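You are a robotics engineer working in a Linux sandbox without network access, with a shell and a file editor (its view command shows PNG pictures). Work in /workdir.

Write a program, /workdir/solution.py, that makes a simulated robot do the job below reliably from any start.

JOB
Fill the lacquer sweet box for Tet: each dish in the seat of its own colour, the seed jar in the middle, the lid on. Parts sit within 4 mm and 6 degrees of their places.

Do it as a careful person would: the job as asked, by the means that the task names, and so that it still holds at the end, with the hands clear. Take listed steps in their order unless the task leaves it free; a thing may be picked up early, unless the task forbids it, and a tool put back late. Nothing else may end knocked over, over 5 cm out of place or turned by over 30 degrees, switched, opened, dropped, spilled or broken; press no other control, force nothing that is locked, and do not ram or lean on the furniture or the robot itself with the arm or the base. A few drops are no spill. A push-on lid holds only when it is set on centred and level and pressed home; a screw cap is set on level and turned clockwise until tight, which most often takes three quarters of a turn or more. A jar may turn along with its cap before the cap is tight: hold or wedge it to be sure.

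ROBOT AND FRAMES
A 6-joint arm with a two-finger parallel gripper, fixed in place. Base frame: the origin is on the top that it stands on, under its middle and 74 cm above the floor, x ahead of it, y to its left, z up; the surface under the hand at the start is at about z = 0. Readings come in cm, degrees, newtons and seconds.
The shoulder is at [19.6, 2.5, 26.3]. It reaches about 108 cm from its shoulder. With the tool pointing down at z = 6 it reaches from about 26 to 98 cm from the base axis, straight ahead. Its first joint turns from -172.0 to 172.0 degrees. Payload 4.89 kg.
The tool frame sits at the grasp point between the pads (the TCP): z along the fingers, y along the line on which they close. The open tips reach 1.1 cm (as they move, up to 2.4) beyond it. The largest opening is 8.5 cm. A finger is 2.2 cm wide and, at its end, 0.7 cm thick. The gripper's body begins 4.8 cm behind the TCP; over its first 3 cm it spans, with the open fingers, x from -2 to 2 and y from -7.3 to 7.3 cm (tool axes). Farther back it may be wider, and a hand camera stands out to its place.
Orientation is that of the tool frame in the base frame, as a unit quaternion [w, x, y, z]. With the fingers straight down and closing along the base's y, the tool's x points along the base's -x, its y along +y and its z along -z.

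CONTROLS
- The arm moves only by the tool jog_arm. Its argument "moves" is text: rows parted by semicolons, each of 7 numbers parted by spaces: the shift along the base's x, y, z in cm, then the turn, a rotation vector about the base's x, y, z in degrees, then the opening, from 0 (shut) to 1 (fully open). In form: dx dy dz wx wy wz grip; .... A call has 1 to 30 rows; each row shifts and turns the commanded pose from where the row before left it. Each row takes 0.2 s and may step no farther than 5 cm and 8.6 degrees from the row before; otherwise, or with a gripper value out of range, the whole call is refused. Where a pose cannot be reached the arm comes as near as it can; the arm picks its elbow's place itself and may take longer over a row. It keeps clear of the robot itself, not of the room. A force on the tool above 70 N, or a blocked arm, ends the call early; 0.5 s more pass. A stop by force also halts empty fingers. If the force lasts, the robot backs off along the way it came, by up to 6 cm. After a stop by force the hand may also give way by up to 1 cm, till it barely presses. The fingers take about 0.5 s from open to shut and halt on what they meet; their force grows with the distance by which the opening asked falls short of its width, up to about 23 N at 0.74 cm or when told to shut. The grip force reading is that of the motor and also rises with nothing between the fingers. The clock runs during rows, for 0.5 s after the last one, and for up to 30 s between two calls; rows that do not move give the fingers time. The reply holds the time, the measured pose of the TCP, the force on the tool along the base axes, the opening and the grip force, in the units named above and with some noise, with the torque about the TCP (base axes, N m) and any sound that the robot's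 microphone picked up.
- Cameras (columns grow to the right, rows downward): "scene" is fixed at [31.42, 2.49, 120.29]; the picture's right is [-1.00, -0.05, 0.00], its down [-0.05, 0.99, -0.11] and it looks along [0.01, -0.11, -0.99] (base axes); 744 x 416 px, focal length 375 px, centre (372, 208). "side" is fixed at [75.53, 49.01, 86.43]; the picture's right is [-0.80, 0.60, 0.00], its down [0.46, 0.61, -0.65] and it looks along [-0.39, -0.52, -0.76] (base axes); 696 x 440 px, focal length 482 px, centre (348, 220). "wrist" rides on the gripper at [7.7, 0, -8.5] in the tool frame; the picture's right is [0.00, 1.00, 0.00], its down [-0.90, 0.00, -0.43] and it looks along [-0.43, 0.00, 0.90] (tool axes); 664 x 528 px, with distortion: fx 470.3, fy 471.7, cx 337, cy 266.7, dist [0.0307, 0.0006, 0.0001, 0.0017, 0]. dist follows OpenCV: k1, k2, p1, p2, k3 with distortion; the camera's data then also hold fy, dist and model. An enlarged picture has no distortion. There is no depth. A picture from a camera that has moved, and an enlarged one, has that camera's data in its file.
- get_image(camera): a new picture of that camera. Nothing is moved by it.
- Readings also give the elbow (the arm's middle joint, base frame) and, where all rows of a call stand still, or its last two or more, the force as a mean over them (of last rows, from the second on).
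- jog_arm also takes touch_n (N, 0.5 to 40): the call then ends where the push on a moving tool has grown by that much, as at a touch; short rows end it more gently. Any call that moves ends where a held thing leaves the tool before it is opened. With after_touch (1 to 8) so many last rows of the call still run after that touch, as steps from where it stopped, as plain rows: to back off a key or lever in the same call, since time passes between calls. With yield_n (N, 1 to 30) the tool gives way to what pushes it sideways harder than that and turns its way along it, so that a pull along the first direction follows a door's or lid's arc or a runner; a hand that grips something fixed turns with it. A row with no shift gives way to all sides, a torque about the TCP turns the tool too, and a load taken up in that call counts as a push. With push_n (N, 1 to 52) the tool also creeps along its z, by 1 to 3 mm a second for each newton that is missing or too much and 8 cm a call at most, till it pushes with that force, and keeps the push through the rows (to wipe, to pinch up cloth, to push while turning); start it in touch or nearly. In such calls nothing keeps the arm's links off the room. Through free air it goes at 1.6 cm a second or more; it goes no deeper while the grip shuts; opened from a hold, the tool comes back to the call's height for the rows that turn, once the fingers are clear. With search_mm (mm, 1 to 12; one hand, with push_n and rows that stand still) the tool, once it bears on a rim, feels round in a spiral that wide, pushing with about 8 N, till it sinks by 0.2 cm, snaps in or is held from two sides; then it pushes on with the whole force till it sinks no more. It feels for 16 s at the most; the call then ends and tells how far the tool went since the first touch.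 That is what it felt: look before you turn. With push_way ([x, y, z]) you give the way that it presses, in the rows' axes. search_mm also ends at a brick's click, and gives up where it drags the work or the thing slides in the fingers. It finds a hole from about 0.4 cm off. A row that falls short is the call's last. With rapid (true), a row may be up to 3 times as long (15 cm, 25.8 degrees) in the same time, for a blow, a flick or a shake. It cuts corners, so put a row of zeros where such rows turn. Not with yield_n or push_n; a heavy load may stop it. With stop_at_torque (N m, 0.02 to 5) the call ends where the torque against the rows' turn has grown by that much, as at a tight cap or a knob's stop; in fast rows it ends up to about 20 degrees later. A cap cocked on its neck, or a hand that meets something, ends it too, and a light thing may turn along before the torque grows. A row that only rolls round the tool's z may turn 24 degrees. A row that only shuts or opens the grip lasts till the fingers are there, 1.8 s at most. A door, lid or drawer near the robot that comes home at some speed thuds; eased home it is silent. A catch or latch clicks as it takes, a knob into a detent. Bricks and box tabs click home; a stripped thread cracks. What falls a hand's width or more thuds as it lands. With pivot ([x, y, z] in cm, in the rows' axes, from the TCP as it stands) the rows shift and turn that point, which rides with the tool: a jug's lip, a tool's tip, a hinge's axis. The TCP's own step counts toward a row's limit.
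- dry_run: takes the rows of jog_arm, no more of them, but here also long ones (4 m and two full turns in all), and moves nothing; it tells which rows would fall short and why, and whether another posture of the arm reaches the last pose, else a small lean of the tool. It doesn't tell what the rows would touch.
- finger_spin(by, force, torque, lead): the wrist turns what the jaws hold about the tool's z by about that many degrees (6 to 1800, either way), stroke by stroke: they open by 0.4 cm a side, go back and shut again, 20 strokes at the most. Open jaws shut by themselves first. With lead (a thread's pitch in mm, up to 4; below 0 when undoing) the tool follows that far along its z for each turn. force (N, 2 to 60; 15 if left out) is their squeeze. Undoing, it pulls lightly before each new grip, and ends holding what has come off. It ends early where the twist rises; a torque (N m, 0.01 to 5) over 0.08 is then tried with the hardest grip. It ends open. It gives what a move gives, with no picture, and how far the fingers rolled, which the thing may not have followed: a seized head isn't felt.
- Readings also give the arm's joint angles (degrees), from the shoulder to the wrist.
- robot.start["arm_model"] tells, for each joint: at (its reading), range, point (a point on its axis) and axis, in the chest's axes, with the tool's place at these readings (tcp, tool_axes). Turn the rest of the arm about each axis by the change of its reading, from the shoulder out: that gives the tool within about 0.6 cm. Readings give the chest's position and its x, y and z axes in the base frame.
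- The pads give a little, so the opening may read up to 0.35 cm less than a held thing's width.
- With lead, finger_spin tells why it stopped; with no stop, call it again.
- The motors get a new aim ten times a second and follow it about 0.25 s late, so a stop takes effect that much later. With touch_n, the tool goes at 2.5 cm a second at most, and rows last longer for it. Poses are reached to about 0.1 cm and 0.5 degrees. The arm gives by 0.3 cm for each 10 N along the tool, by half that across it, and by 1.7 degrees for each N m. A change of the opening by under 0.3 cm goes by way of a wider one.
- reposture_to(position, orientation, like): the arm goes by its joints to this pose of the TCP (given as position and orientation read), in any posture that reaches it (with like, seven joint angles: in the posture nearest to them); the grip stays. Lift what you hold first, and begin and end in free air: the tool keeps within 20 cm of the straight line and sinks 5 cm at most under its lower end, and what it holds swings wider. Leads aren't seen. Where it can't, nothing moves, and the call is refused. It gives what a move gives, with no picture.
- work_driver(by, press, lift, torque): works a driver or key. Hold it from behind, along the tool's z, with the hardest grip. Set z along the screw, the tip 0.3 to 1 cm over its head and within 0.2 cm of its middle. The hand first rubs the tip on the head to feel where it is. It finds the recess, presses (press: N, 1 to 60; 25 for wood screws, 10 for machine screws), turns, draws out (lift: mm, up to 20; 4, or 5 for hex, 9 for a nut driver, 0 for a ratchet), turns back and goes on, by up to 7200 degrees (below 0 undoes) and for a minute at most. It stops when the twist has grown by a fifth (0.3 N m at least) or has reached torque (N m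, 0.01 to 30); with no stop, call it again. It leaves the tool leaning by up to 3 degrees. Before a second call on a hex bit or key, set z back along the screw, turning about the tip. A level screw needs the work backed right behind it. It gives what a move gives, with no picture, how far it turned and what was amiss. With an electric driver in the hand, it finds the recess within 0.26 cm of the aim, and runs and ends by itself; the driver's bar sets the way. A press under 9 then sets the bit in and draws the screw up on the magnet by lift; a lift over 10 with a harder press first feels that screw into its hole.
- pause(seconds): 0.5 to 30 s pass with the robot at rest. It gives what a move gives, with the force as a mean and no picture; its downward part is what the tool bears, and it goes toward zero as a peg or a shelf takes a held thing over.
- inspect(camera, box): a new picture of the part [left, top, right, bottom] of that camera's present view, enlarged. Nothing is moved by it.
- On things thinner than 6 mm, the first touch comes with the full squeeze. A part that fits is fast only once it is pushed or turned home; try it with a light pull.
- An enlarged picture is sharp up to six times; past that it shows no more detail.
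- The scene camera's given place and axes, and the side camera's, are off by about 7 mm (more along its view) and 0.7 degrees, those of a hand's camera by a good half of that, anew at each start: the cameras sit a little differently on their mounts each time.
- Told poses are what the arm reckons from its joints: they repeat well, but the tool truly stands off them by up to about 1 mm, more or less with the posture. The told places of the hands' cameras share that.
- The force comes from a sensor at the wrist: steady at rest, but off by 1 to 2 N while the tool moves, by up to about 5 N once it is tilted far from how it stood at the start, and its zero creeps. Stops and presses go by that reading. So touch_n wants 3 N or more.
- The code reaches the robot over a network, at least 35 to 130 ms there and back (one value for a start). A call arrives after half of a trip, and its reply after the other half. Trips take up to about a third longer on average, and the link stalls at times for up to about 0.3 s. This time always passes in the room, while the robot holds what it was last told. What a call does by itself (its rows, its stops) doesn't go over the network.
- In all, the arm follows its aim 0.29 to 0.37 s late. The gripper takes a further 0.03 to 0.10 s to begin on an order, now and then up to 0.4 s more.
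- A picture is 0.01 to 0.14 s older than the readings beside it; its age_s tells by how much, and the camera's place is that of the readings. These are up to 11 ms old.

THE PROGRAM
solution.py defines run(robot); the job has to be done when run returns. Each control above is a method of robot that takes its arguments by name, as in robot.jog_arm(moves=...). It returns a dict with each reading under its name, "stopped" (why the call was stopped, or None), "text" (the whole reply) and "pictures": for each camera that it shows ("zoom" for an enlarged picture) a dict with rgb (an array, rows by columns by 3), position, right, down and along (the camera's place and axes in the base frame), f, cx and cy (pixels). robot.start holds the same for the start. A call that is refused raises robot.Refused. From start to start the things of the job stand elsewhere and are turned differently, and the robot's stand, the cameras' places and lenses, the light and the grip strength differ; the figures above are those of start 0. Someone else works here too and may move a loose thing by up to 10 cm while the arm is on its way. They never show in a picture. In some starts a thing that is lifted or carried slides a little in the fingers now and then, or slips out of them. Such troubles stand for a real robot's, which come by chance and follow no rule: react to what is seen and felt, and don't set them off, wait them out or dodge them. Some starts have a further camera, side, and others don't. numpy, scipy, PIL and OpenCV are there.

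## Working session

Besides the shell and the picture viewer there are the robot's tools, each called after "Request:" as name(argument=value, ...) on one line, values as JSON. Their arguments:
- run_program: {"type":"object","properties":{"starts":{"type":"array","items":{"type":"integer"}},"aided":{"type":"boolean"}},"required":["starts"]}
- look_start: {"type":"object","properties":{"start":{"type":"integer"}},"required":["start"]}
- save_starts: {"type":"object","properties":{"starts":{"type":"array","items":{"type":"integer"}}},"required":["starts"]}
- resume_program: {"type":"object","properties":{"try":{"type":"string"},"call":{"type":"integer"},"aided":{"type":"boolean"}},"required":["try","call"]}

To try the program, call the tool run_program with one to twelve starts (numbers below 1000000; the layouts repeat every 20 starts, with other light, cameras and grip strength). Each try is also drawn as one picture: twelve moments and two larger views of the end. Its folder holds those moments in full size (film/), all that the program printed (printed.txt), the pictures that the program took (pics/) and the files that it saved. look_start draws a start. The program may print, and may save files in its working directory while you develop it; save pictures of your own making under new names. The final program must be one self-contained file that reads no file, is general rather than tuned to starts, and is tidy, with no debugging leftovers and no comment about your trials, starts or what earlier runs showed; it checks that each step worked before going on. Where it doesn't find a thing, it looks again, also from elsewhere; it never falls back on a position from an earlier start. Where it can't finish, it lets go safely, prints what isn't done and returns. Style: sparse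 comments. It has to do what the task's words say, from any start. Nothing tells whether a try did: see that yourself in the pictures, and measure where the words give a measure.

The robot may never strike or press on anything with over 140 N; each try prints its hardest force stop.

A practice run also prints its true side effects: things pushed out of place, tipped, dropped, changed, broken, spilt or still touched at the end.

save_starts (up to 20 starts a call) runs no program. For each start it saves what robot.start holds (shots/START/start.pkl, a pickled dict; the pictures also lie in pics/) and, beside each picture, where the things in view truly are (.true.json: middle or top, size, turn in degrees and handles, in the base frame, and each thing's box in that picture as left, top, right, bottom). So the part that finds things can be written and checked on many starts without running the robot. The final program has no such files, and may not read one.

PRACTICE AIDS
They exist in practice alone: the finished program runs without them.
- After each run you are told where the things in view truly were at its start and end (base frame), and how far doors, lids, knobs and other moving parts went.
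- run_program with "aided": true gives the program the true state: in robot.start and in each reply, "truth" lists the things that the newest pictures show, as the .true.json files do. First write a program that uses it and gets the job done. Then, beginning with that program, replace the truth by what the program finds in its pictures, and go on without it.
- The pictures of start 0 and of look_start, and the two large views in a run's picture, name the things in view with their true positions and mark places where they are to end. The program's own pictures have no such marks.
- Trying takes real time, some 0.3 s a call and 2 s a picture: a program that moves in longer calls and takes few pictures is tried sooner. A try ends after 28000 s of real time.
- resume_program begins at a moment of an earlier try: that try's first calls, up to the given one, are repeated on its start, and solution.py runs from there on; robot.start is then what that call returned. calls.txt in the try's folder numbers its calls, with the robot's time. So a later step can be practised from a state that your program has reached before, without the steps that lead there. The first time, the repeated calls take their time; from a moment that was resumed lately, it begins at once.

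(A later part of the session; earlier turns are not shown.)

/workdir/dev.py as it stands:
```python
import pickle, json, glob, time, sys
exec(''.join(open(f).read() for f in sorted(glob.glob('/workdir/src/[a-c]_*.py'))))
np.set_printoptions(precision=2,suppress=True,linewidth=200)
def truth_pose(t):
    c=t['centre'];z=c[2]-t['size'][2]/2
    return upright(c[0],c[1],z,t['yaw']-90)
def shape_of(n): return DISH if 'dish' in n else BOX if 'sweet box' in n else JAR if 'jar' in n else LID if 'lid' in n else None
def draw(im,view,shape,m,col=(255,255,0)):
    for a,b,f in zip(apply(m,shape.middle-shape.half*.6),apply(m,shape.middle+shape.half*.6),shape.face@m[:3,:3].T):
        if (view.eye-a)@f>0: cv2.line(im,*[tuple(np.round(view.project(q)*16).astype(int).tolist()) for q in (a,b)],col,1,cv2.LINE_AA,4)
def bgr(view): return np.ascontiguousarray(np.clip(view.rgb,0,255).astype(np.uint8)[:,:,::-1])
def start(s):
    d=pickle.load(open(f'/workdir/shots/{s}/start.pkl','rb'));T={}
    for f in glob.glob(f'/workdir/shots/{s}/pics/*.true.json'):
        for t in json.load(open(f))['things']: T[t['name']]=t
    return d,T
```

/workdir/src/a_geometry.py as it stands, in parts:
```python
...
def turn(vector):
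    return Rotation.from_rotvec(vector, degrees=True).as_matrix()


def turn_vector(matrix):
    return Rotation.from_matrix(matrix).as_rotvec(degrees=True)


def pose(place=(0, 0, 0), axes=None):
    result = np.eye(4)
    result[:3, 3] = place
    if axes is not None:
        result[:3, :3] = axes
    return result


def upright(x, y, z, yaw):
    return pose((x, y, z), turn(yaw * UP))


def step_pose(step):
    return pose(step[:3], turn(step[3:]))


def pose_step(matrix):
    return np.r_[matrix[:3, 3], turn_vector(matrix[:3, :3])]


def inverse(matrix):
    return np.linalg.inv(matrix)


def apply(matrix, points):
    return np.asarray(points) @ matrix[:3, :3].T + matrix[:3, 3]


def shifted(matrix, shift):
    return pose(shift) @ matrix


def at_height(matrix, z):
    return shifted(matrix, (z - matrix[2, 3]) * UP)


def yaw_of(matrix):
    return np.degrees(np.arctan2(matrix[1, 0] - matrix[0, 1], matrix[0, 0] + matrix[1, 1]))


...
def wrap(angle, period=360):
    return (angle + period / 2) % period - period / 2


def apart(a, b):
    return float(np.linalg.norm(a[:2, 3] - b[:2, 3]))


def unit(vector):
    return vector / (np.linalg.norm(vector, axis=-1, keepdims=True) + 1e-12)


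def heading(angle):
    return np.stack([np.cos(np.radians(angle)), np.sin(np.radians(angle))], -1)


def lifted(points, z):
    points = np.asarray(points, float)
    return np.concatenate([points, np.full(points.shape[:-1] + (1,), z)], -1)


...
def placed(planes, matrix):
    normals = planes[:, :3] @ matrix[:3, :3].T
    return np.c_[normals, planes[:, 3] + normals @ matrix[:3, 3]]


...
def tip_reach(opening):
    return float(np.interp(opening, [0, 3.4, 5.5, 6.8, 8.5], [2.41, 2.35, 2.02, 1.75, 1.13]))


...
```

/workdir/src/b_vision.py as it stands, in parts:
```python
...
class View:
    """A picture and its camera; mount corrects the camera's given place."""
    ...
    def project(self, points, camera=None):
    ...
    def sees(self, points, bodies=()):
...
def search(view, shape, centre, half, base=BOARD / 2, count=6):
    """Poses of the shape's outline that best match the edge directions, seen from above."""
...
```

```bash
cd /workdir; cat > src/c_arm.py <<'E'

# ---------------------------------------------------------------- the arm

FULL_OPENING = 8.5
WRIST_LENGTH = 24.2
ROLL_LIMIT = 166


def lean_of(tool):
    """The turn that takes a tool pointing straight down to where this one points."""
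    axis = np.cross(-UP, tool[:3, 2])
    return unit(axis) * np.degrees(np.arctan2(np.linalg.norm(axis), -tool[2, 2]))


def tool_yaw(tool):
    return yaw_of(turn(-lean_of(tool)) @ tool[:3, :3] @ FINGERS_DOWN)


def tool_pose(place, yaw, lean=(0, 0, 0)):
    return pose(place, turn(lean) @ turn(yaw * UP) @ FINGERS_DOWN)


class Arm:
    """Moves the tool. Poses are in the frame in which the wrist camera's place is given."""

    def __init__(self, robot):
        self.robot, start = robot, robot.start
        model = start["arm_model"]
        self.axis = np.array(model["point"][0][:2])
        out = np.array(model["point"][-1][:2]) - self.axis
        self.sidestep = float(out @ heading(model["at"][0] + 90))
        self.offset = np.zeros(3)
        self.read(start)
        self.aim = self.pose.copy()
        self.grip = min(self.opening / FULL_OPENING, 1.0)

    def read(self, reply):
        w, x, y, z = reply["orientation"]
        self.pose = pose(np.array(reply["position"]) + self.offset, Rotation.from_quat([x, y, z, w]).as_matrix())
        self.opening = reply["opening"]
        self.force = np.array(reply.get("mean force", reply["force"]))
        self.stopped = reply["stopped"]

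    def register(self, hand):
        change = hand[:3, 3] - self.pose[:3, 3]
        if np.linalg.norm(change) < 0.6:
            self.offset += change
            self.aim, self.pose = shifted(self.aim, change), hand.copy()

    def polar(self, place):
        out = place[:2] - self.axis
        return np.linalg.norm(out), np.degrees(np.arctan2(out[1], out[0]))

    def bearing(self, place):
        """Angle of the first joint when the wrist is over this place."""
        radius, angle = self.polar(place)
        return angle - np.degrees(np.arcsin(np.clip(self.sidestep / radius, -1, 1)))

    def roll(self, tool):
        return wrap(tool_yaw(tool) - self.bearing(tool[:3, 3] - WRIST_LENGTH * tool[:3, 2]))

    def path(self, a, b):
        """Poses from a to b, round the base, turning the way that the last joint allows."""
        ends = np.array([[*self.polar(p[:3, 3]), p[2, 3], tool_yaw(p), *lean_of(p)] for p in (a, b)])
        swing = wrap(ends[1, 1] - ends[0, 1])
        twist = swing + self.roll(b) - self.roll(a)
        ends[1, 1] = ends[0, 1] + swing
        ends[1, 3] = ends[0, 3] + twist + wrap(ends[1, 3] - ends[0, 3] - twist)

        def at(share):
            radius, angle, z, yaw, *lean = ends[0] + share * (ends[1] - ends[0])
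            return tool_pose(lifted(self.axis + radius * heading(angle), z), yaw, lean)
        return at

    def waypoints(self, a, b, speed):
        at = self.path(a, b)
        probe = [at(share) for share in np.linspace(0, 1, 13)]
        rows = np.abs(self.rows(a, probe[1:]))
        need = 12 * max(np.linalg.norm(rows[:, :3], axis=1).max() / 4.8,
                        np.linalg.norm(rows[:, 3:], axis=1).max() / 8.4) / speed
        if need < 0.4:
            return [b]
        ramp = min(2, int(need))
        pace = np.minimum(np.arange(1, int(need) + ramp + 3), ramp + 1).astype(float)
        pace = np.minimum(pace, pace[::-1])
        return [at(share) for share in np.cumsum(pace) / pace.sum()]

    @staticmethod
    def rows(start, poses):
        return np.array([np.r_[b[:3, 3] - a[:3, 3], turn_vector(b[:3, :3] @ a[:3, :3].T)]
                         for a, b in zip([start, *poses], poses)])

    def text(self, start, poses):
        return ";".join(" ".join(f"{v:.4f}" for v in (*row, self.grip)) for row in self.rows(start, poses))

    def jog(self, poses, **options):
        """Run through the poses; False if the arm was stopped or fell short."""
        for part in np.array_split(np.array(poses), -(-len(poses) // 30)):
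            self.read(self.robot.jog_arm(moves=self.text(self.aim, part), **options))
            miss = pose_step(inverse(part[-1]) @ self.pose)
            if self.stopped or np.linalg.norm(miss[:3]) > 0.7 or np.linalg.norm(miss[3:]) > 3:
                self.aim = self.pose.copy()
                return False
            self.aim = part[-1]
        return True

    def go(self, *targets, speed=1.0, opening=None, **options):
        if opening is not None:
            self.grip = min(opening / FULL_OPENING, 1.0)
        poses = [p for a, b in zip([self.aim, *targets], targets) for p in self.waypoints(a, b, speed)]
        return self.jog(poses + ([] if options else [poses[-1]]), **options)

    def set_opening(self, opening):
        self.grip = min(opening / FULL_OPENING, 1.0)
        self.jog([self.aim] * 3)

    def reaches(self, *targets):
        if any(abs(self.roll(target)) > ROLL_LIMIT for target in targets):
            return False
        poses = []
        for a, b in zip([self.aim, *targets], targets):
            count = 1 if apart(a, b) < 8 and abs(self.roll(a) - self.roll(b)) < 40 else 5
            poses += map(self.path(a, b), np.arange(1, count + 1) / count)
        try:
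            return "every row is in reach" in self.robot.dry_run(moves=self.text(self.aim, poses))["text"]
        except self.robot.Refused:
            return False

E
cat > devlog.py <<'E'

class Logged:
    def __init__(self, robot):
        self._r, self.start, self.Refused, self.log = robot, robot.start, robot.Refused, [("start", {}, robot.start)]
        self.truth = {t["name"]: t for t in robot.start.get("truth", [])}
    def __getattr__(self, name):
        def call(**kw):
            r = getattr(self._r, name)(**kw)
            self.log.append((name, kw, r))
            self.truth.update({t["name"]: t for t in r.get("truth", [])})
            if name == "jog_arm":
                extra = [l for l in r["text"].split("\n") if l.split(":")[0] not in ("time","position","orientation","force","torque","opening","gripper_force","joint angles","elbow","chest position","chest axes","mean force","joints allow a turn about the tool's z of")]
                if extra: print("   [%d] t=%s" % (len(self.log)-1, r["time"]), r["position"], r["force"], r["opening"], " | ".join(e[:170] for e in extra))
            return r
        return call

_run = run
def run(robot):
    import pickle, time
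    np.set_printoptions(precision=2, suppress=True, linewidth=200)
    logged = Logged(robot)
    t0 = time.time()
    try:
        _run(logged)
    finally:
        print("real %.0f s cpu %.0f s" % (time.time() - t0, time.process_time()))
        pickle.dump(logged.log, open("log.pkl", "wb"))
E
cat > exp1.py <<'E'

def calibrate(views, poses):
    points = BOX.middle[::4]
    seen = [view.sees(apply(p, points)) for view, p in zip(views, poses)]
    def misses(v):
        box = upright(v[0], v[1], 0, v[2])
        return np.concatenate([(view.project(apply(box, points[s]), view.given @ step_pose(v[3:]))
                                - view.project(apply(p, points[s]))).ravel() / 5 for view, p, s in zip(views, poses, seen)] + [v[3:] * 0.3])
    r = least_squares(misses, [*poses[0][:2, 3], yaw_of(poses[0]), 0, 0, 0, 0, 0, 0])
    print('calib', r.x, np.sqrt(np.mean(r.fun**2))*5)
    return upright(*r.x[:2], 0, r.x[2]), step_pose(r.x[3:])

def run(robot):
    arm = Arm(robot)
    mount = [np.eye(4)]
    def look():
        v = View(robot.get_image(camera="wrist")["pictures"]["wrist"], mount[0], arm.opening)
        arm.register(v.hand)
        print('      err', pose_step(inverse(arm.aim) @ arm.pose), 'off', arm.offset)
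        return v
    def tp(name):
        t = robot.truth[name]; c = t['centre']
        return upright(c[0], c[1], c[2] - t['size'][2] / 2, t['yaw'] - 90)
    def rep(tag, f, name=None):
        print(tag, 'sup %.2f seen %.2f' % (f.support, f.seen), pose_step(f.pose), robot.truth[name]['centre'] + [robot.truth[name]['yaw'] - 90, robot.truth[name]['tilt']] if name else '')
    box = tp('lacquer sweet box')
    views, poses = [], []
    for roll, z in ((0, 20), (80, 15), (-80, 15)):
        yaw = arm.bearing(box[:3, 3]) + roll
        arm.go(tool_pose(lifted(box[:2, 3], z), yaw))
        v = look()
        f = fit([v], BOX, search(v, BOX, box[:2, 3], 5, 0, 1)[0][1] if not poses else poses[0], (.5, .5, .6, 1, 1, 2))
        rep('box', f)
        views.append(v); poses.append(f.pose)
    box, mount[0] = calibrate(views, poses)
    red = yaw_of(tp('lacquer sweet box'))
    red = yaw_of(box) + round(wrap(red - yaw_of(box)) / 60) * 60
    box = upright(*box[:3, 3], red)
    seats = dict(red=0, yellow=60, green=120, blue=180, pink=240, white=300)
    bodies = []
    jobs = [(c + ' sweet dish', DISH, upright(0, 0, FLOOR, a) @ pose((SEAT_RADIUS, 0, 0)), DISH_WIDTH, 1.5) for c, a in seats.items()]
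    jobs += [('seed jar', JAR, pose((0, 0, FLOOR)), JAR_WIDTH, 1.5), ('lacquer lid', LID, pose((0, 0, FLOOR)), KNOB_WIDTH, 2.1)]
    for name, shape, seat, width, depth in jobs:
        print('==', name)
        robot.get_image(camera='scene')
        p = tp(name)
        def grasp(p, a):
            return p @ tool_pose((0, 0, shape.top - depth + tip_reach(width)), a)
        opts = (90, -90) if shape is DISH else range(0, 360, 60)
        opts = sorted(opts, key=lambda a: abs(arm.roll(grasp(p, a))) + 1000 * (shape is DISH and abs(arm.roll(grasp(box @ seat, a))) > 160))
        a = opts[0]
        if shape is not DISH:
            seat = min((seat @ upright(0, 0, 0, k) for k in range(0, 360, 60)), key=lambda s: abs(arm.roll(grasp(box @ s, a))))
        g = grasp(p, a)
        hover = 12 if shape is not LID else 20
        arm.go(at_height(arm.aim, max(hover, 14)), at_height(g, max(hover, 14)), at_height(g, hover), opening=8.5)
        v = look()
        c = search(v, shape, p[:2, 3], 12, p[2, 3], 3)
        print([(round(s, 2), round(apart(m, p), 1)) for s, m in c])
        p0 = c[0][1]
        p0 = upright(*p0[:3, 3], yaw_of(p) + (wrap(yaw_of(p0) - yaw_of(p), shape.period) if shape.period else 0))
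        f = fit([v], shape, p0, (.3, .3, .5, 4, 4, 3) if shape is DISH else (.3, .3, .5, .5, .5, 2 * (shape is LID))); rep('loose', f, name)
        p = f.pose
        g = grasp(p, a)
        arm.go(shifted(g, 3 * UP), opening=width + 1.3)
        v = look()
        f = fit([v], shape, p, (.2, .2, .2, 2, 2, 1) if shape is DISH else (.2, .2, .2, .5, .5, 1 * (shape is LID))); rep('near', f, name)
        p = f.pose
        g = grasp(p, a)
        arm.go(g, touch_n=6)
        arm.set_opening(0)
        print('opening', arm.opening, arm.force)
        held = inverse(g) @ p
        carry = 8.0 if shape is not LID else 8.2
        arm.go(at_height(g, g[2, 3] - p[2, 3] + carry), speed=.5)
        print('opening', arm.opening, arm.force)
        spread = (.15, .5, .4, 5, 1.5, 1.5) if shape is DISH else (.3, .3, .3, 3, 3, 3 * (shape is LID))
        def in_hand(tag):
            v = look()
            f = fit([v], shape, held, spread, carriers=[v.hand])
            print(tag, 'sup %.2f seen %.2f' % (f.support, f.seen), pose_step(inverse(inverse(g) @ p) @ f.pose), 'world', pose_step(v.hand @ f.pose), robot.truth[name]['centre'], robot.truth[name]['yaw'] - 90, robot.truth[name]['tilt'])
            if shape is not LID:
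                b = fit([v], BOX, box, (.2, .2, .1, .1, .1, .5), bodies + [placed(q, v.hand @ f.pose) for q in shape.body])
                print('    box sup %.2f seen %.2f' % (b.support, b.seen), pose_step(inverse(box) @ b.pose))
            return f.pose
        held = in_hand('lifted')
        goal = box @ seat
        arm.go(at_height(goal, carry) @ inverse(held), speed=.8)
        held = in_hand('over')
        arm.go(at_height(goal, 3.6 if shape is not LID else 5.6) @ inverse(held), speed=.5)
        held = in_hand('low')
        print('miss', pose_step(inverse(goal) @ arm.pose @ held))
        arm.go(at_height(goal, 3.6 if shape is not LID else 5.6) @ inverse(held))
        arm.go(at_height(goal, 0.9) @ inverse(held), touch_n=4, speed=.2)
        print('down', pose_step(inverse(goal) @ arm.pose @ held), arm.force)
        in_hand('down')
        arm.set_opening(width + 1.0)
        arm.go(at_height(arm.aim, 14 if shape is not LID else 22), speed=.6)
        v = look()
        f = fit([v], shape, goal, (.3, .3, .3, 2, 2, 2 * (shape is not JAR))); rep('seated', f, name)
        print('    rel', pose_step(inverse(goal) @ f.pose))
        bodies += [placed(q, goal) for q in shape.body]
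E
cat src/[a-c]_*.py exp1.py devlog.py > solution.py
```

```text
(no output)
```

Request:
run_program(starts=[19], aided=true)

```text
start 19: the program ran to its end; ended at 234 s after 159 calls; force stops 0; side effects: none; picture: runs/004_start19/film.png
truly, at the start (base frame, cm): lacquer sweet box middle [34.3, -8.7, 1.6], turned 95.0 degrees; blue sweet dish middle [34.9, -51.6, 2.6], turned 2.0 degrees; red sweet dish middle [36.7, -40.2, 2.6], turned -87.0 degrees; white sweet dish middle [49.0, -28.9, 1.8], turned 90.0 degrees; green sweet dish middle [22.7, -49.0, 2.6], turned -176.0 degrees; pink sweet dish middle [55.3, -51.3, 1.8], turned 9.0 degrees; yellow sweet dish middle [27.4, -39.4, 2.6], turned -97.0 degrees; seed jar middle [53.4, 12.8, 2.8], turned -142.0 degrees; lacquer lid middle [32.2, 27.0, 5.4], turned 90.0 degrees; racket charging dock middle [7.0, -64.0, 30.1], turned -180.0 degrees; mosquito racket middle [7.0, -64.0, 50.9], turned 180.0 degrees; bamboo board middle [27.7, -40.7, 0.6], turned 93.0 degrees
truly, at the end (base frame, cm): lacquer sweet box middle [34.3, -8.7, 1.6], turned 95.0 degrees; blue sweet dish middle [28.1, -9.2, 3.4], turned -85.0 degrees; red sweet dish middle [36.7, -40.2, 2.6], turned -87.0 degrees; white sweet dish middle [37.8, -13.8, 3.4], turned 35.0 degrees; green sweet dish middle [25.0, -39.6, 2.6], turned -168.0 degrees; pink sweet dish middle [31.7, -14.3, 3.4], turned -25.0 degrees; yellow sweet dish middle [36.9, -2.9, 3.4], turned 155.0 degrees; seed jar middle [34.3, -8.8, 4.4], turned 156.0 degrees; lacquer lid middle [34.3, -8.8, 6.2], turned 35.0 degrees; bamboo board middle [31.0, 23.5, 0.6], turned 90.0 degrees; bamboo board middle [27.7, -40.7, 0.6], turned 93.0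 degrees
5.45 stopped in row 6: the force on the tool changed by as much as was asked; the commanded pose now lies on the row's line, as far along as the tool got
down [ 0.02 -0.03 -0.05 -0.27 -0.11  0.05] [ 0.4  0.1 -1.3]
      err [ 0.    0.    0.    0.07 -0.02 -0.07] off [ 0.05 -0.1  -0.  ]
down sup 0.54 seen 0.89 [ 0.08 -0.03  0.06 -0.92  0.33  0.  ] world [34.35 -8.8   1.6  -0.6  -0.19 65.66] [34.3, -8.8, 4.4] 66.0 0
    box sup 0.59 seen 0.02 [ 0.05  0.1  -0.01 -0.    0.    0.03]
      err [-0.02  0.02 -0.11  0.51  0.27 -0.05] off [ 0.06 -0.09 -0.02]
seated sup 0.52 seen 1.00 [34.25 -8.85  1.63 -0.22  0.53 65.54] [34.3, -8.8, 4.4, 66.0, 0]
    rel [-0.08  0.06  0.03  0.09  0.54 -0.  ]
== lacquer lid
      err [ 0.01 -0.01 -0.07  0.2   0.51  0.04] off [ 0.03 -0.08 -0.03]
[(0.7, 0.3), (0.23, 4.2)]
loose sup 0.33 seen 0.95 [32.21 26.87  0.72 -0.27  0.07  0.67] [32.2, 27.0, 5.4, 0.0, 0]
      err [-0.03 -0.01 -0.08 -0.11  0.42  0.22] off [ 0.05 -0.12 -0.01]
near sup 0.42 seen 0.71 [32.22 26.93  0.72 -0.19 -0.27  0.86] [32.2, 27.0, 5.4, 0.0, 0]
opening 2.76 [-0.39  0.45  1.27]
opening 2.76 [-0.3  0.3 -2.7]
      err [-0.03 -0.05 -0.05  0.12  0.33 -0.1 ] off [ 0.05 -0.11 -0.01]
lifted sup 0.48 seen 0.54 [-0.03  0.06 -0.1  -0.03 -0.04 -0.33] world [32.17 26.93  8.15 -0.34  0.02  0.63] [32.2, 27.0, 12.8] 0.0 0
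      err [-0.01 -0.03 -0.16  0.3   0.32  0.06] off [ 0.03 -0.12 -0.01]
over sup 0.37 seen 0.54 [ 0.01  0.05 -0.07 -0.29 -0.4  -0.51] world [ 34.23  -8.85   8.39  -0.55   0.23 -54.69] [34.2, -8.8, 13.0] -55.0 0
      err [-0.01 -0.05 -0.1   0.26  0.36  0.23] off [ 0.07 -0.09  0.02]
low sup 0.39 seen 0.54 [ 0.03  0.04 -0.09 -0.44 -0.63 -0.69] world [ 34.28  -8.81   5.71  -0.32   0.32 -54.87] [34.3, -8.8, 10.4] -55.0 1
miss [-0.02 -0.05  4.11 -0.41  0.13 -0.41]
   [155] t=229.9 [34.24, -8.8, 10.95] [-0.1, 0.6, -2.1] 2.76 stopped in row 8: the force on the tool changed by as much as was asked; the commanded pose now lies on the row's line, as far along as the tool got
down [-0.04 -0.02 -0.08 -0.34  0.19  0.03] [-0.1  0.6 -2.1]
      err [ 0.   -0.    0.    0.06 -0.02 -0.05] off [ 0.06 -0.09  0.  ]
down sup 0.42 seen 0.52 [ 0.06  0.02 -0.04 -0.12 -0.71 -0.54] world [ 34.28  -8.82   1.56  -0.04   0.12 -54.23] [34.3, -8.8, 6.2] -55.0 0
      err [-0.01 -0.04 -0.02  0.05 -0.   -0.05] off [ 0.06 -0.11  0.02]
seated sup 0.35 seen 0.88 [ 34.3   -8.95   1.53   0.24  -0.65 -53.98] [34.3, -8.8, 6.2, -55.0, 0]
    rel [ 0.1  -0.12 -0.07  0.5  -0.45  0.48]
real 293 s cpu 8 s
```

```bash
cd /workdir; cut -c1-190 runs/004_start19/printed.txt | head -96
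```

```text
      err [0.03 0.04 0.01 0.3  0.07 0.  ] off [ 0.06 -0.09 -0.01]
box sup 0.46 seen 0.94 [34.13 -8.6  -0.01 -0.79 -0.58  5.19] 
      err [ 0.02  0.06  0.04 -0.14  0.22  0.13] off [ 0.07 -0.12  0.03]
box sup 0.48 seen 0.93 [34.15 -9.   -0.02 -0.51  0.01  5.07] 
      err [-0.03 -0.04 -0.03  0.18  0.04  0.12] off [ 0.04 -0.13  0.04]
box sup 0.54 seen 0.93 [34.46 -8.57 -0.01  0.05 -0.47  5.08] 
calib [34.34 -8.8   5.54  0.07  0.09  0.1  -0.39 -0.04 -0.45] 0.46873808924487415
== red sweet dish
      err [-0.01 -0.03 -0.05  0.12 -0.11  0.2 ] off [ 0.06 -0.08  0.01]
[(0.86, 9.1), (0.79, 0.0), (0.79, 11.5)]
loose sup 0.91 seen 0.89 [ 27.41 -39.67   0.61   0.88   1.21 173.46] [36.7, -40.2, 2.6, -177.0, 0]
      err [ 0.   -0.07 -0.1   0.28  0.07 -0.12] off [ 0.09 -0.1   0.02]
near sup 0.81 seen 1.00 [ 27.51 -39.57   0.63   1.37   1.17 173.55] [36.7, -40.2, 2.6, -177.0, 0]
opening 5.32 [0.07 0.41 0.8 ]
opening 5.32 [-0.1  0.1 -1.1]
      err [-0.   -0.1  -0.06 -0.03  0.05 -0.03] off [ 0.06 -0.1  -0.  ]
lifted sup 0.80 seen 0.87 [-0.08 -0.   -0.08  0.11  0.35  0.1 ] world [ 27.46 -39.56   7.95   0.8    1.3  173.69] [36.7, -40.2, 2.6] -177.0 0
    box sup 0.00 seen 0.00 [ 0.  0.  0.  0.  0. -0.]
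      err [-0.02  0.08  0.08 -0.03 -0.1   0.16] off [ 0.06 -0.11  0.05]
over sup 0.50 seen 0.87 [-0.01  0.11 -0.25  1.11  0.21  0.33] world [40.54 -8.06  7.81  1.11 -0.05  5.61] [36.7, -40.2, 2.6] -177.0 0
    box sup 0.54 seen 0.39 [ 0.03 -0.1  -0.    0.   -0.01 -0.03]
      err [ 0.01  0.08  0.04 -0.13 -0.11 -0.05] off [ 0.04 -0.09  0.02]
low sup 0.71 seen 0.87 [-0.04 -0.1  -0.07 -0.57  0.01 -0.07] world [40.43 -8.39  3.71 -1.56 -0.15  5.18] [36.7, -40.2, 2.6] -177.0 0
    box sup 0.48 seen 0.27 [ 0.01 -0.15 -0.02  0.01 -0.    0.08]
miss [-0.14 -0.19  2.11 -1.57 -0.08 -0.36]
   [22] t=40.5 [40.55, -8.14, 5.65] [0.4, -0.4, 0.6] 5.32 stopped in row 6: the force on the tool changed by as much as was asked; the commanded pose now lies on the row's line, as far along
down [ 0.02 -0.1  -0.16 -0.02 -0.42  0.06] [ 0.4 -0.4  0.6]
      err [-0.    0.    0.   -0.16  0.05 -0.08] off [ 0.05 -0.08  0.02]
down sup 0.63 seen 0.87 [-0.05  0.   -0.07  0.64  0.09  0.16] world [40.57 -8.18  1.44  1.15 -0.12  5.92] [36.7, -40.2, 2.6] -177.0 0
    box sup 0.46 seen 0.22 [ 0.02 -0.16 -0.08  0.03  0.   -0.01]
      err [-0.13  0.06  0.01 -0.69  0.02 -0.06] off [ 0.03 -0.13  0.02]
seated sup 0.81 seen 1.00 [40.55 -8.26  1.42 -0.04 -0.2   5.8 ] [36.7, -40.2, 2.6, -177.0, 0]
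    rel [-0.01 -0.07 -0.18 -0.05 -0.2   0.26]
== yellow sweet dish
      err [ 0.1   0.04 -0.   -0.4  -0.05  0.13] off [ 0.06 -0.1  -0.02]
[(0.85, 0.1), (0.68, 5.7), (0.66, 5.2)]
loose sup 0.70 seen 1.00 [40.42 -8.08  1.4   3.95 -0.6   6.75] [40.5, -8.1, 3.4, 5.0, 0]
      err [ 0.13  0.02 -0.01 -0.27 -0.19  0.01] off [ 0.07 -0.13 -0.01]
near sup 0.59 seen 1.00 [40.67 -7.91  1.46  3.12 -0.27  6.97] [40.5, -8.1, 3.4, 5.0, 0]
opening 5.36 [-0.46  0.29  2.07]
opening 5.36 [ 0.   0.4 -0.8]
      err [ 0.13  0.03  0.04 -0.32  0.14  0.25] off [ 0.06 -0.1   0.01]
lifted sup 0.79 seen 0.82 [ 0.1  -0.46  0.   -4.59 -0.1  -0.33] world [40.85 -8.17  7.96 -1.29 -0.93  6.35] [40.6, -8.0, 9.9] 6.0 0
    box sup 0.55 seen 0.39 [ 0.09 -0.04  0.02 -0.01 -0.01 -0.04]
      err [ 0.03  0.15  0.03 -0.4   0.01  0.21] off [ 0.06 -0.1  -0.02]
over sup 0.85 seen 0.87 [ 0.01 -0.39  0.   -3.9   0.83 -0.98] world [36.86 -2.99  7.95  0.29  0.91 64.69] [36.9, -3.0, 9.9] 64.0 1
    box sup 0.46 seen 0.42 [ 0.08  0.04  0.01 -0.02 -0.02  0.12]
      err [ 0.09  0.09  0.01 -0.34  0.09  0.27] off [ 0.09 -0.12 -0.02]
low sup 0.86 seen 0.89 [-0.02 -0.4  -0.   -4.12  1.5  -1.08] world [36.91 -3.02  3.58 -0.32  0.25 65.16] [36.9, -2.9, 5.6] 65.0 1
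    box sup 0.42 seen 0.25 [ 0.03  0.02 -0.05  0.01 -0.01 -0.15]
miss [ 0.08  0.05  1.98 -0.12  0.36 -0.38]
   [41] t=68.6 [36.73, -2.92, 5.62] [0.8, 0.2, -0.9] 5.36 stopped in row 6: the force on the tool changed by as much as was asked; the commanded pose now lies on the row's line, as far along
down [ 0.12  0.03 -0.18  0.   -0.17 -0.42] [ 0.8  0.2 -0.9]
      err [-0.   -0.    0.    0.1   0.11 -0.02] off [ 0.05 -0.07 -0.01]
down sup 0.78 seen 0.84 [-0.03 -0.41  0.04 -4.62  1.69 -1.  ] world [36.91 -2.96  1.48 -0.41 -0.13 65.23] [36.9, -2.9, 3.4] 65.0 1
    box sup 0.45 seen 0.21 [ 0.03  0.06 -0.04 -0.01 -0.02 -0.02]
      err [ 0.01  0.02 -0.04  0.11  0.12 -0.03] off [ 0.03 -0.09 -0.  ]
seated sup 0.98 seen 1.00 [36.95 -3.    1.42 -0.24 -0.25 65.81] [36.9, -2.9, 3.4, 65.0, 0]
    rel [ 0.11  0.02 -0.18 -0.32 -0.08  0.28]
== green sweet dish
      err [-0.    0.    0.02 -0.19  0.06 -0.33] off [ 0.07 -0.1   0.04]
[(0.73, 0.2), (0.44, 6.5), (0.39, 5.6)]
loose sup 0.83 seen 1.00 [ 22.7  -49.18   0.57   0.81   0.31  94.07] [22.7, -49.0, 2.6, -266.0, 0]
      err [-0.01  0.03 -0.05 -0.02 -0.05 -0.25] off [ 0.08 -0.14  0.02]
near sup 0.01 seen 1.00 [ 22.65 -49.21   0.61   1.     0.07  94.13] [25.0, -39.6, 2.6, -258.0, 0]
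opening 0.0 [-0.37 -0.12  0.8 ]
opening 0.0 [0.  0.4 0.1]
      err [ 0.02  0.03 -0.02 -0.3  -0.09 -0.2 ] off [ 0.04 -0.12  0.01]
lifted sup 0.05 seen 0.36 [ 0.02  0.38  0.17 -4.07  0.1   0.16] world [ 22.24 -49.26   8.18  -2.37  -2.9   94.46] [25.0, -39.6, 2.6] -258.0 0
    box sup 0.00 seen 0.00 [ 0.  0.  0.  0.  0. -0.]
      err [-0.01  0.01 -0.01 -0.05  0.14 -0.1 ] off [ 0.08 -0.11 -0.  ]
over sup 0.32 seen 0.40 [-0.44  0.05 -0.15 -0.15 -2.63 -1.01] world [ 31.27  -3.9    7.66   5.02   2.64 124.3 ] [25.0, -39.6, 2.6] -258.0 0
    box sup 0.52 seen 0.21 [ 0.12  0.12  0.07 -0.01  0.01  0.18]
   [57] t=94.0 [31.01, -3.26, 11.04] [0.1, 0.1, 0.5] 0.0 out of reach, approached as far as the arm can: row 2 (row 2: the arm would meet the robot's body; short by 1.1 cm and 1.0 degrees)
      err [ 0.    0.    0.    0.12 -0.21 -0.05] off [ 0.05 -0.09  0.01]
low sup 0.29 seen 0.47 [-0.54 -0.77  0.33 -2.7  -2.23 -0.62] world [ 31.85  -3.48   7.2    2.07  -0.55 125.37] [25.0, -39.6, 2.6] -258.0 0
    box sup 0.56 seen 0.18 [ 0.11  0.14  0.05 -0.01  0.01  0.16]
miss [-0.48 -1.07  5.6   0.37 -1.7  -0.16]
   [59] t=95.2 [31.01, -3.26, 11.04] [-0.1, 0.1, 0.7] 0.0 out of reach, approached as far as the arm can: row 1 (row 1: the arm would meet the robot's body; short by 1.9 cm and 1.0 degrees)
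   [60] t=96.4 [31.01, -3.26, 11.04] [0.1, 0.2, 0.6] 0.0 out of reach, approached as far as the arm can: row 2 (row 2: the arm would meet the robot's body; short by 0.5 cm and 0.0 degrees)
down [-0.48 -1.07  5.6   0.27 -1.61 -0.2 ] [0.1 0.2 0.6]
      err [ 0.   -0.    0.    0.08 -0.11 -0.05] off [ 0.05 -0.09  0.01]
down sup 0.54 seen 0.58 [-0.54 -1.82  0.39  1.56 -2.06  0.24] world [ 32.7   -2.86   7.2    4.29   4.23 126.14] [25.0, -39.6, 2.6] -258.0 0
    box sup 0.55 seen 0.17 [ 0.11  0.13  0.05 -0.01  0.01  0.17]
      err [ 0.03 -0.06  0.06  0.08 -0.09 -0.05] off [ 0.08 -0.13  0.01]
seated sup 0.59 seen 1.00 [ 31.42  -3.23   0.71   0.07  -1.35 125.48] [25.0, -39.6, 2.6, -258.0, 0]
    rel [-0.02 -0.86 -0.89 -0.95 -0.55 -0.05]
== blue sweet dish
      err [ 0.01  0.06  0.04 -0.2   0.02  0.19] off [ 0.07 -0.11 -0.04]
[(0.86, 0.0), (0.49, 1.9), (0.48, 11.0)]
loose sup 0.84 seen 1.00 [ 34.94 -51.76   0.61  -1.38  -0.53 -87.03] [34.9, -51.6, 2.6, -88.0, 0]
      err [-0.04  0.04  0.09 -0.34 -0.04  0.1 ] off [ 0.07 -0.1  -0.01]
near sup 0.82 seen 1.00 [ 34.92 -51.68   0.64  -0.45  -0.45 -87.07] [34.9, -51.6, 2.6, -88.0, 0]
opening 5.32 [-0.28 -0.08  0.82]
opening 5.32 [ 0.   0.1 -1. ]
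      err [-0.02  0.08  0.06 -0.27  0.03  0.08] off [ 0.07 -0.12 -0.02]
```

```bash
cd /workdir; grep -v -e 'err \[' runs/004_start19/printed.txt | cut -c1-150 | sed -n '66,140p' | grep -v 'box sup'; cat >> dev.py <<'E'
def loadlog(path):
    log=pickle.load(open(glob.glob(f'/workdir/runs/{path}*/log.pkl')[0],'rb'));out=[];op=8.5;T={}
    for i,(n,kw,r) in enumerate(log):
        op=r.get('opening',op);T={**T,**{t['name']:t for t in r.get('truth',[])}}
        for cam,p in r.get('pictures',{}).items(): out.append(dict(i=i,cam=cam,pic=p,opening=op,truth=T,fresh=[t['name'] for t in r.get('truth',[])]))
    return log,out
def tile(ims,cols,path='/workdir/pics/t.png',sc=1):
    ims=[cv2.resize(im,None,fx=sc,fy=sc,interpolation=cv2.INTER_AREA) if sc!=1 else im for im in ims]
    h=max(i.shape[0] for i in ims);w=max(i.shape[1] for i in ims)
    ims=[np.pad(i,((0,h-i.shape[0]),(0,w-i.shape[1]),(0,0))) for i in ims]
    while len(ims)%cols: ims.append(ims[0]*0)
    cv2.imwrite(path,np.vstack([np.hstack(ims[i:i+cols]) for i in range(0,len(ims),cols)]))
def label(im,t): cv2.putText(im,str(t),(4,16),0,.55,(0,255,255),1,cv2.LINE_AA);return im
E
python3 - <<'E'
from dev import *
log,P=loadlog('004')
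W=[p for p in P if p['cam']=='wrist']
ims=[]
for k in (8,11,12,14,36,43,47,50,57):
    p=W[k];v=View(p['pic'],opening=p['opening']);im=p['pic']['rgb'][:,:,::-1].copy()
    yy,xx=np.mgrid[0:528,0:664];d=np.stack([(xx-v.centre[0])/470,(yy-v.centre[1])/470,xx*0+1],-1)*30
    m=v.sees(apply(v.camera,d)).astype(np.uint8);c,_=cv2.findContours(m,cv2.RETR_LIST,cv2.CHAIN_APPROX_SIMPLE);cv2.drawContours(im,c,-1,(0,255,0),1)
    ims.append(label(im,(k,p['i'])))
tile(ims,3,sc=.75)
E
```

```text
loose sup 0.84 seen 1.00 [ 34.94 -51.76   0.61  -1.38  -0.53 -87.03] [34.9, -51.6, 2.6, -88.0, 0]
near sup 0.82 seen 1.00 [ 34.92 -51.68   0.64  -0.45  -0.45 -87.07] [34.9, -51.6, 2.6, -88.0, 0]
opening 5.32 [-0.28 -0.08  0.82]
opening 5.32 [ 0.   0.1 -1. ]
lifted sup 0.80 seen 0.93 [-0.08 -0.1   0.05 -0.02 -0.17  0.11] world [ 34.83 -51.54   7.97  -0.41  -0.34 -87.04] [34.8, -51.5, 9.9] -87.0 0
   [74] t=118.7 [29.22, -10.7, 12.12] [-0.2, 0.0, -0.5] 5.32 out of reach, approached as far as the arm can: row 16 (row 16: the arm would meet the ro
over sup 0.72 seen 0.87 [-0.07 -0.05 -0.03  0.31  0.13  0.31] world [  29.34  -10.8     7.9     0.07   -0.84 -170.13] [29.2, -10.7, 9.9] -171.0 0
   [76] t=119.9 [29.23, -10.75, 12.07] [-0.2, -0.1, -1.1] 5.32 out of reach, approached as far as the arm can: row 1 (row 1: the arm would meet the ro
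low sup 0.74 seen 0.87 [-0.08 -0.05 -0.03  0.36  0.28  0.37] world [  29.35  -10.82    7.88    0.33   -0.91 -170.08] [29.2, -10.7, 9.9] -171.0 0
miss [-1.09  1.54  6.28  0.62  0.19  4.38]
   [78] t=121.1 [29.23, -10.75, 12.07] [-0.3, -0.2, -1.0] 5.32 out of reach, approached as far as the arm can: row 1 (row 1: the arm would meet the ro
   [79] t=122.3 [29.23, -10.75, 12.07] [-0.1, -0.1, -0.9] 5.32 out of reach, approached as far as the arm can: row 2 (row 2: the arm would meet the ro
down [-1.1   1.54  6.28  0.67  0.28  4.32] [-0.1 -0.1 -0.9]
down sup 0.69 seen 0.87 [-0.09 -0.05 -0.03  0.37  0.43  0.4 ] world [  29.36  -10.82    7.88    0.57   -0.92 -170.05] [29.2, -10.7, 9.9] -171.0 0
seated sup 0.50 seen 1.00 [  28.71   -8.94    1.83   -2.43   -1.93 -174.5 ] [29.3, -10.3, 4.2, -170.0, 10]
    rel [-0.63 -0.4   0.23  1.19 -1.65 -0.07]
== pink sweet dish
[(0.81, 0.0), (0.48, 3.2), (0.37, 11.6)]
loose sup 0.81 seen 1.00 [ 55.32 -51.4   -0.11   0.43   0.64 -80.29] [55.3, -51.3, 1.8, -81.0, 0]
near sup 0.68 seen 1.00 [ 55.46 -51.37  -0.24   2.01  -0.46 -80.04] [55.3, -51.3, 1.8, -81.0, 0]
opening 5.32 [-0.52  0.29  2.34]
opening 5.32 [-0.3  0.3 -1.2]
lifted sup 0.84 seen 0.87 [-0.02  0.12 -0.14  0.66 -0.36  0.13] world [ 55.51 -51.26   7.86   2.24  -0.82 -79.67] [55.3, -51.2, 9.9] -80.0 0
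over sup 0.72 seen 0.93 [-0.05 -0.03  0.01 -0.85 -0.88 -0.16] world [  31.6   -14.28    8.15   -1.27    1.62 -114.76] [31.6, -14.3, 10.1] -115.0 2
low sup 0.74 seen 0.93 [-0.12 -0.32  0.54 -8.43  2.58 -0.31] world [  31.86  -14.61    5.36    0.08   10.03 -114.27] [31.9, -14.7, 7.3] -115.0 10
miss [ 0.07  0.15  3.76 -7.07  4.63 -0.05]
   [97] t=146.9 [31.73, -14.54, 8.26] [3.9, -3.8, 36.8] 5.47 out of reach, approached as far as the arm can: row 3 (row 3: the arm would meet the robo
   [98] t=148.2 [31.73, -14.56, 8.1] [-0.7, -0.3, 3.1] 5.52 out of reach, approached as far as the arm can: row 2 (row 2: the arm would meet the robot
down [ 0.01  0.04  2.85 -4.44  3.09 -0.1 ] [-0.7 -0.3  3.1]
down sup 0.82 seen 0.78 [ -0.19  -0.33   1.55 -12.66   5.05  -0.47] world [  31.74  -14.39    5.46   -0.17   12.3  -114.2 ] [31.9, -14.6, 7.4] -115.0 
seated sup 0.34 seen 1.00 [  31.22  -14.94    1.87    2.23    0.26 -114.4 ] [32.1, -14.6, 6.1, -113.0, 39]
    rel [ 0.63 -0.29  0.27  0.83  1.69  0.05]
== white sweet dish
[(0.88, 0.0), (0.44, 1.9), (0.4, 2.2)]
loose sup 0.93 seen 1.00 [ 49.08 -29.02  -0.19  -0.34  -0.53   0.18] [49.0, -28.9, 1.8, 0.0, 0]
near sup 0.83 seen 1.00 [ 49.08 -29.    -0.18  -0.75   0.02   0.09] [49.0, -28.9, 1.8, 0.0, 0]
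opening 5.28 [-0.45  0.66  1.12]
opening 5.28 [ 0.   0.3 -1.4]
lifted sup 0.71 seen 0.91 [ 0.06 -0.03 -0.06 -0.89  0.58  0.05] world [ 49.14 -29.07   7.89  -1.91   0.78   0.22] [49.0, -28.8, 10.0] 0.0 0
over sup 0.52 seen 0.84 [ 0.12 -0.07 -0.2  -1.48  0.69 -0.22] world [ 37.94 -13.97   7.88  -0.71   0.77 -54.59] [37.9, -13.7, 10.1] -55.0 2
low sup 0.70 seen 0.84 [0.06 0.14 0.04 0.37 0.39 0.35] world [ 38.05 -13.75   3.9    1.14  -0.76 -54.02] [37.9, -13.6, 5.8] -55.0 2
miss [-0.06  0.15  2.3   1.32 -0.15  0.44]
   [117] t=174.0 [37.81, -13.77, 5.5] [-0.3, 1.9, 10.6] 5.28 stopped in row 6: the force on the tool changed by as much as was asked; the commanded po
down [ 0.01  0.02 -0.16 -0.17  0.2  -0.03] [-0.3  1.9 10.6]
down sup 0.70 seen 0.84 [ 0.02  0.44  0.29  2.96 -0.16  1.15] world [ 38.22 -13.68   1.7    1.98  -1.38 -53.67] [37.9, -13.8, 3.4] -55.0 0
seated sup 0.83 seen 1.00 [ 37.95 -13.89   1.56  -0.26  -0.48 -54.33] [37.8, -13.8, 3.4, -55.0, 0]
    rel [-0.01 -0.02 -0.04 -0.01 -0.53  0.13]
== seed jar
[(0.88, 0.3), (0.44, 0.7), (0.39, 1.0)]
loose sup 0.62 seen 1.00 [ 53.41  12.71  -0.11  -0.13   0.02 128.  ] [53.4, 12.8, 2.8, -232.0, 0]
near sup 0.54 seen 1.00 [ 53.4   12.67  -0.09  -0.33   0.02 128.  ] [53.4, 12.8, 2.8, -232.0, 0]
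opening 5.45 [-0.29  0.31  1.04]
opening 5.45 [-0.3  0.3 -1.4]
lifted sup 0.53 seen 0.89 [ 0.1   0.09 -0.03  0.76 -0.13  0.  ] world [ 53.24  12.7    7.98   0.46   0.76 127.83] [53.4, 12.8, 10.8] -232.0 0
over sup 0.49 seen 0.89 [ 0.09 -0.    0.01 -0.51  0.15  0.  ] world [34.41 -8.84  8.06 -1.04 -0.37 65.63] [34.4, -8.8, 10.9] 66.0 0
low sup 0.49 seen 0.89 [ 0.08 -0.01  0.   -0.6   0.14  0.  ] world [34.41 -8.82  3.6  -0.22 -0.13 65.65] [34.3, -8.8, 6.4] 66.0 1
miss [ 0.   -0.07  2.   -0.24  0.01  0.12]
   [136] t=201.9 [34.27, -8.8, 7.66] [0.4, 0.1, -1.3] 5.45 stopped in row 6: the force on the tool changed by as much as was asked; the commanded pose
down [ 0.02 -0.03 -0.05 -0.27 -0.11  0.05] [ 0.4  0.1 -1.3]
down sup 0.54 seen 0.89 [ 0.08 -0.03  0.06 -0.92  0.33  0.  ] world [34.35 -8.8   1.6  -0.6  -0.19 65.66] [34.3, -8.8, 4.4] 66.0 0
```

View /workdir/pics/t.png

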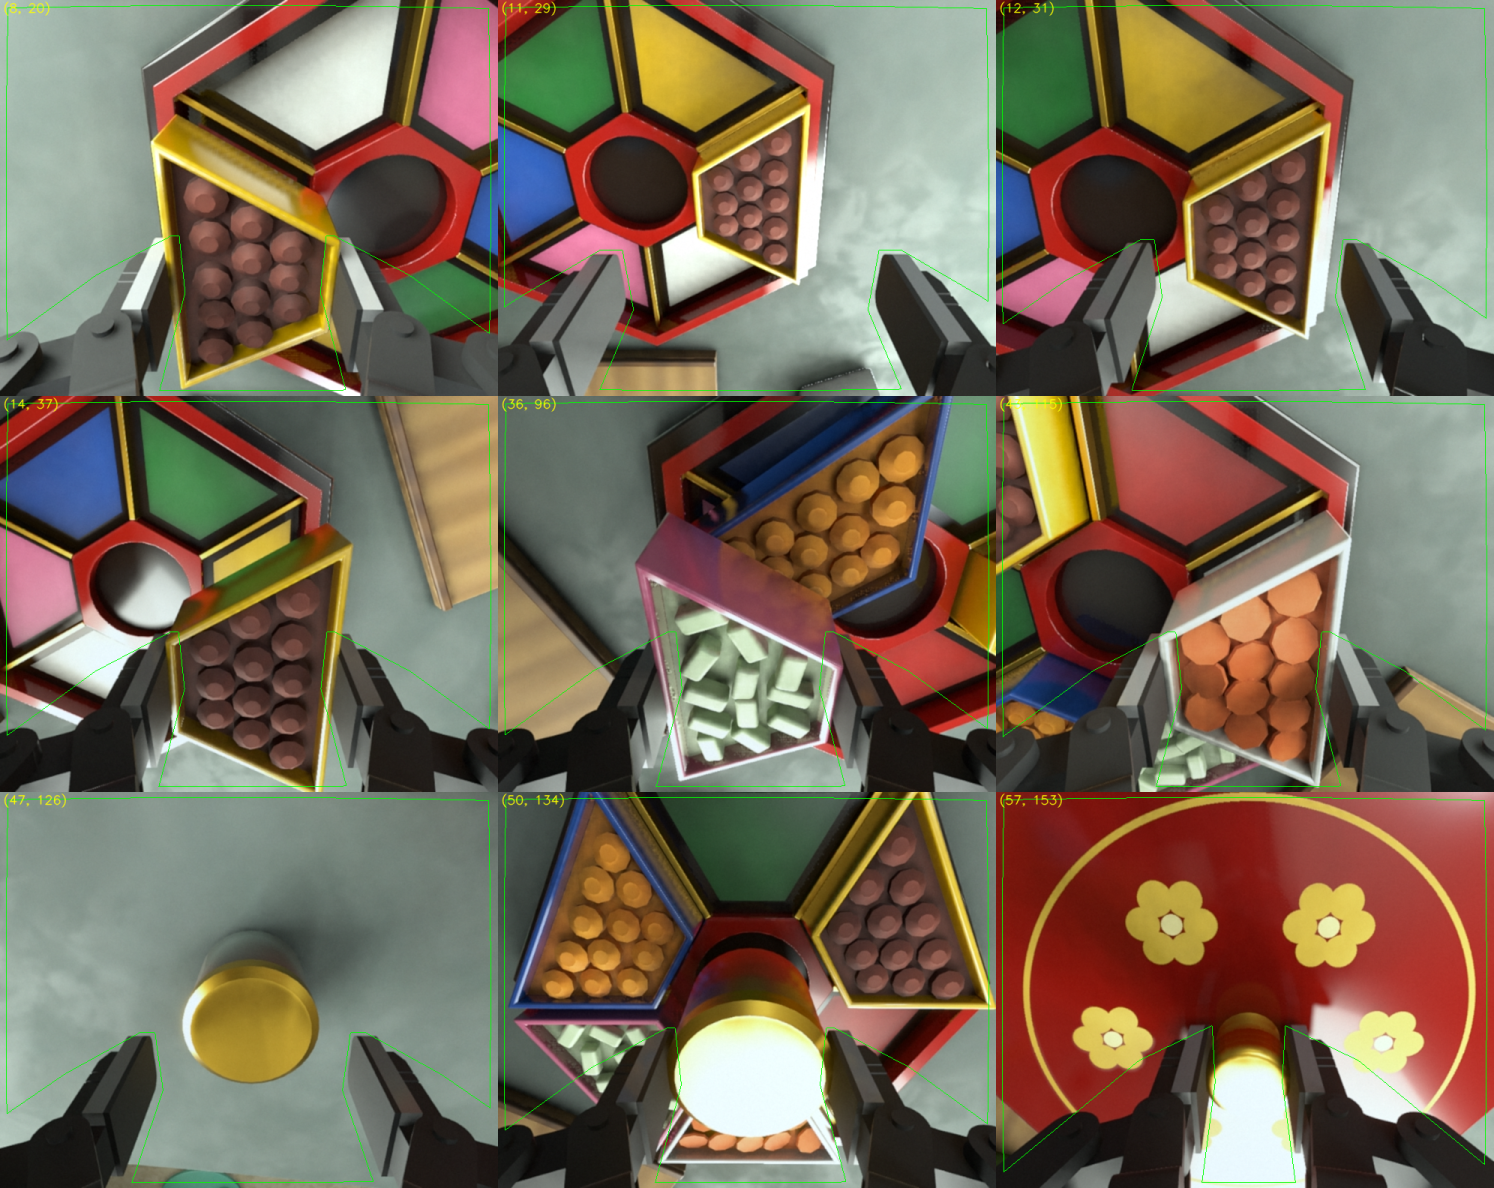

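```bash
cd /workdir; cat > exp2.py <<'E'

def run(robot):
    arm = Arm(robot)
    arm.go(tool_pose((45, -8, 20), -30), opening=5.4)
    def test(target):
        top = at_height(tool_pose((45,-8,20),arm.bearing(np.array([45,-8,20.]))+arm.roll(target)),20)
        poses = [arm.path(arm.aim, top)(s) for s in (.5, 1)] + [arm.path(top, shifted(target, 6*UP))(s) for s in (.5,1)] + [target]
        return robot.dry_run(moves=arm.text(arm.aim, poses))["text"]
    for y in (-14, -8, -3):
        print('y', y)
        for yaw in (-150, -120, -90, -60, -30, 0, 30, 60, 90, 120):
            out = ''
            for x in (26, 27, 28, 29, 30, 31, 32):
                t = tool_pose((x, y, 5.7), yaw)
                r = test(t)
                out += ' ok' if 'every' in r else ' P ' if 'another posture' in r else ' L ' if 'it does with' in r else ' - '
                if 'every' in r: break
            print('  yaw', yaw, 'roll %.0f' % arm.roll(t), out, flush=True)
    for c in ((26.75, -8), (26.75, -3)):
        for yaw in (-90, 90):
            out = ''
            for lean in (-30, -20, -10, 0, 10, 20, 30):
                t = tool_pose((*c, 5.7), yaw) @ pose(axes=turn((0, -lean, 0)))
                r = test(t)
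                out += ' ok' if 'every' in r else ' P ' if 'another posture' in r else ' L ' if 'it does with' in r else ' - '
                if lean == 0: print(r)
            print(c, yaw, out)
E
cat src/[a-c]_*.py exp2.py > solution.py
```

```text
(no output)
```

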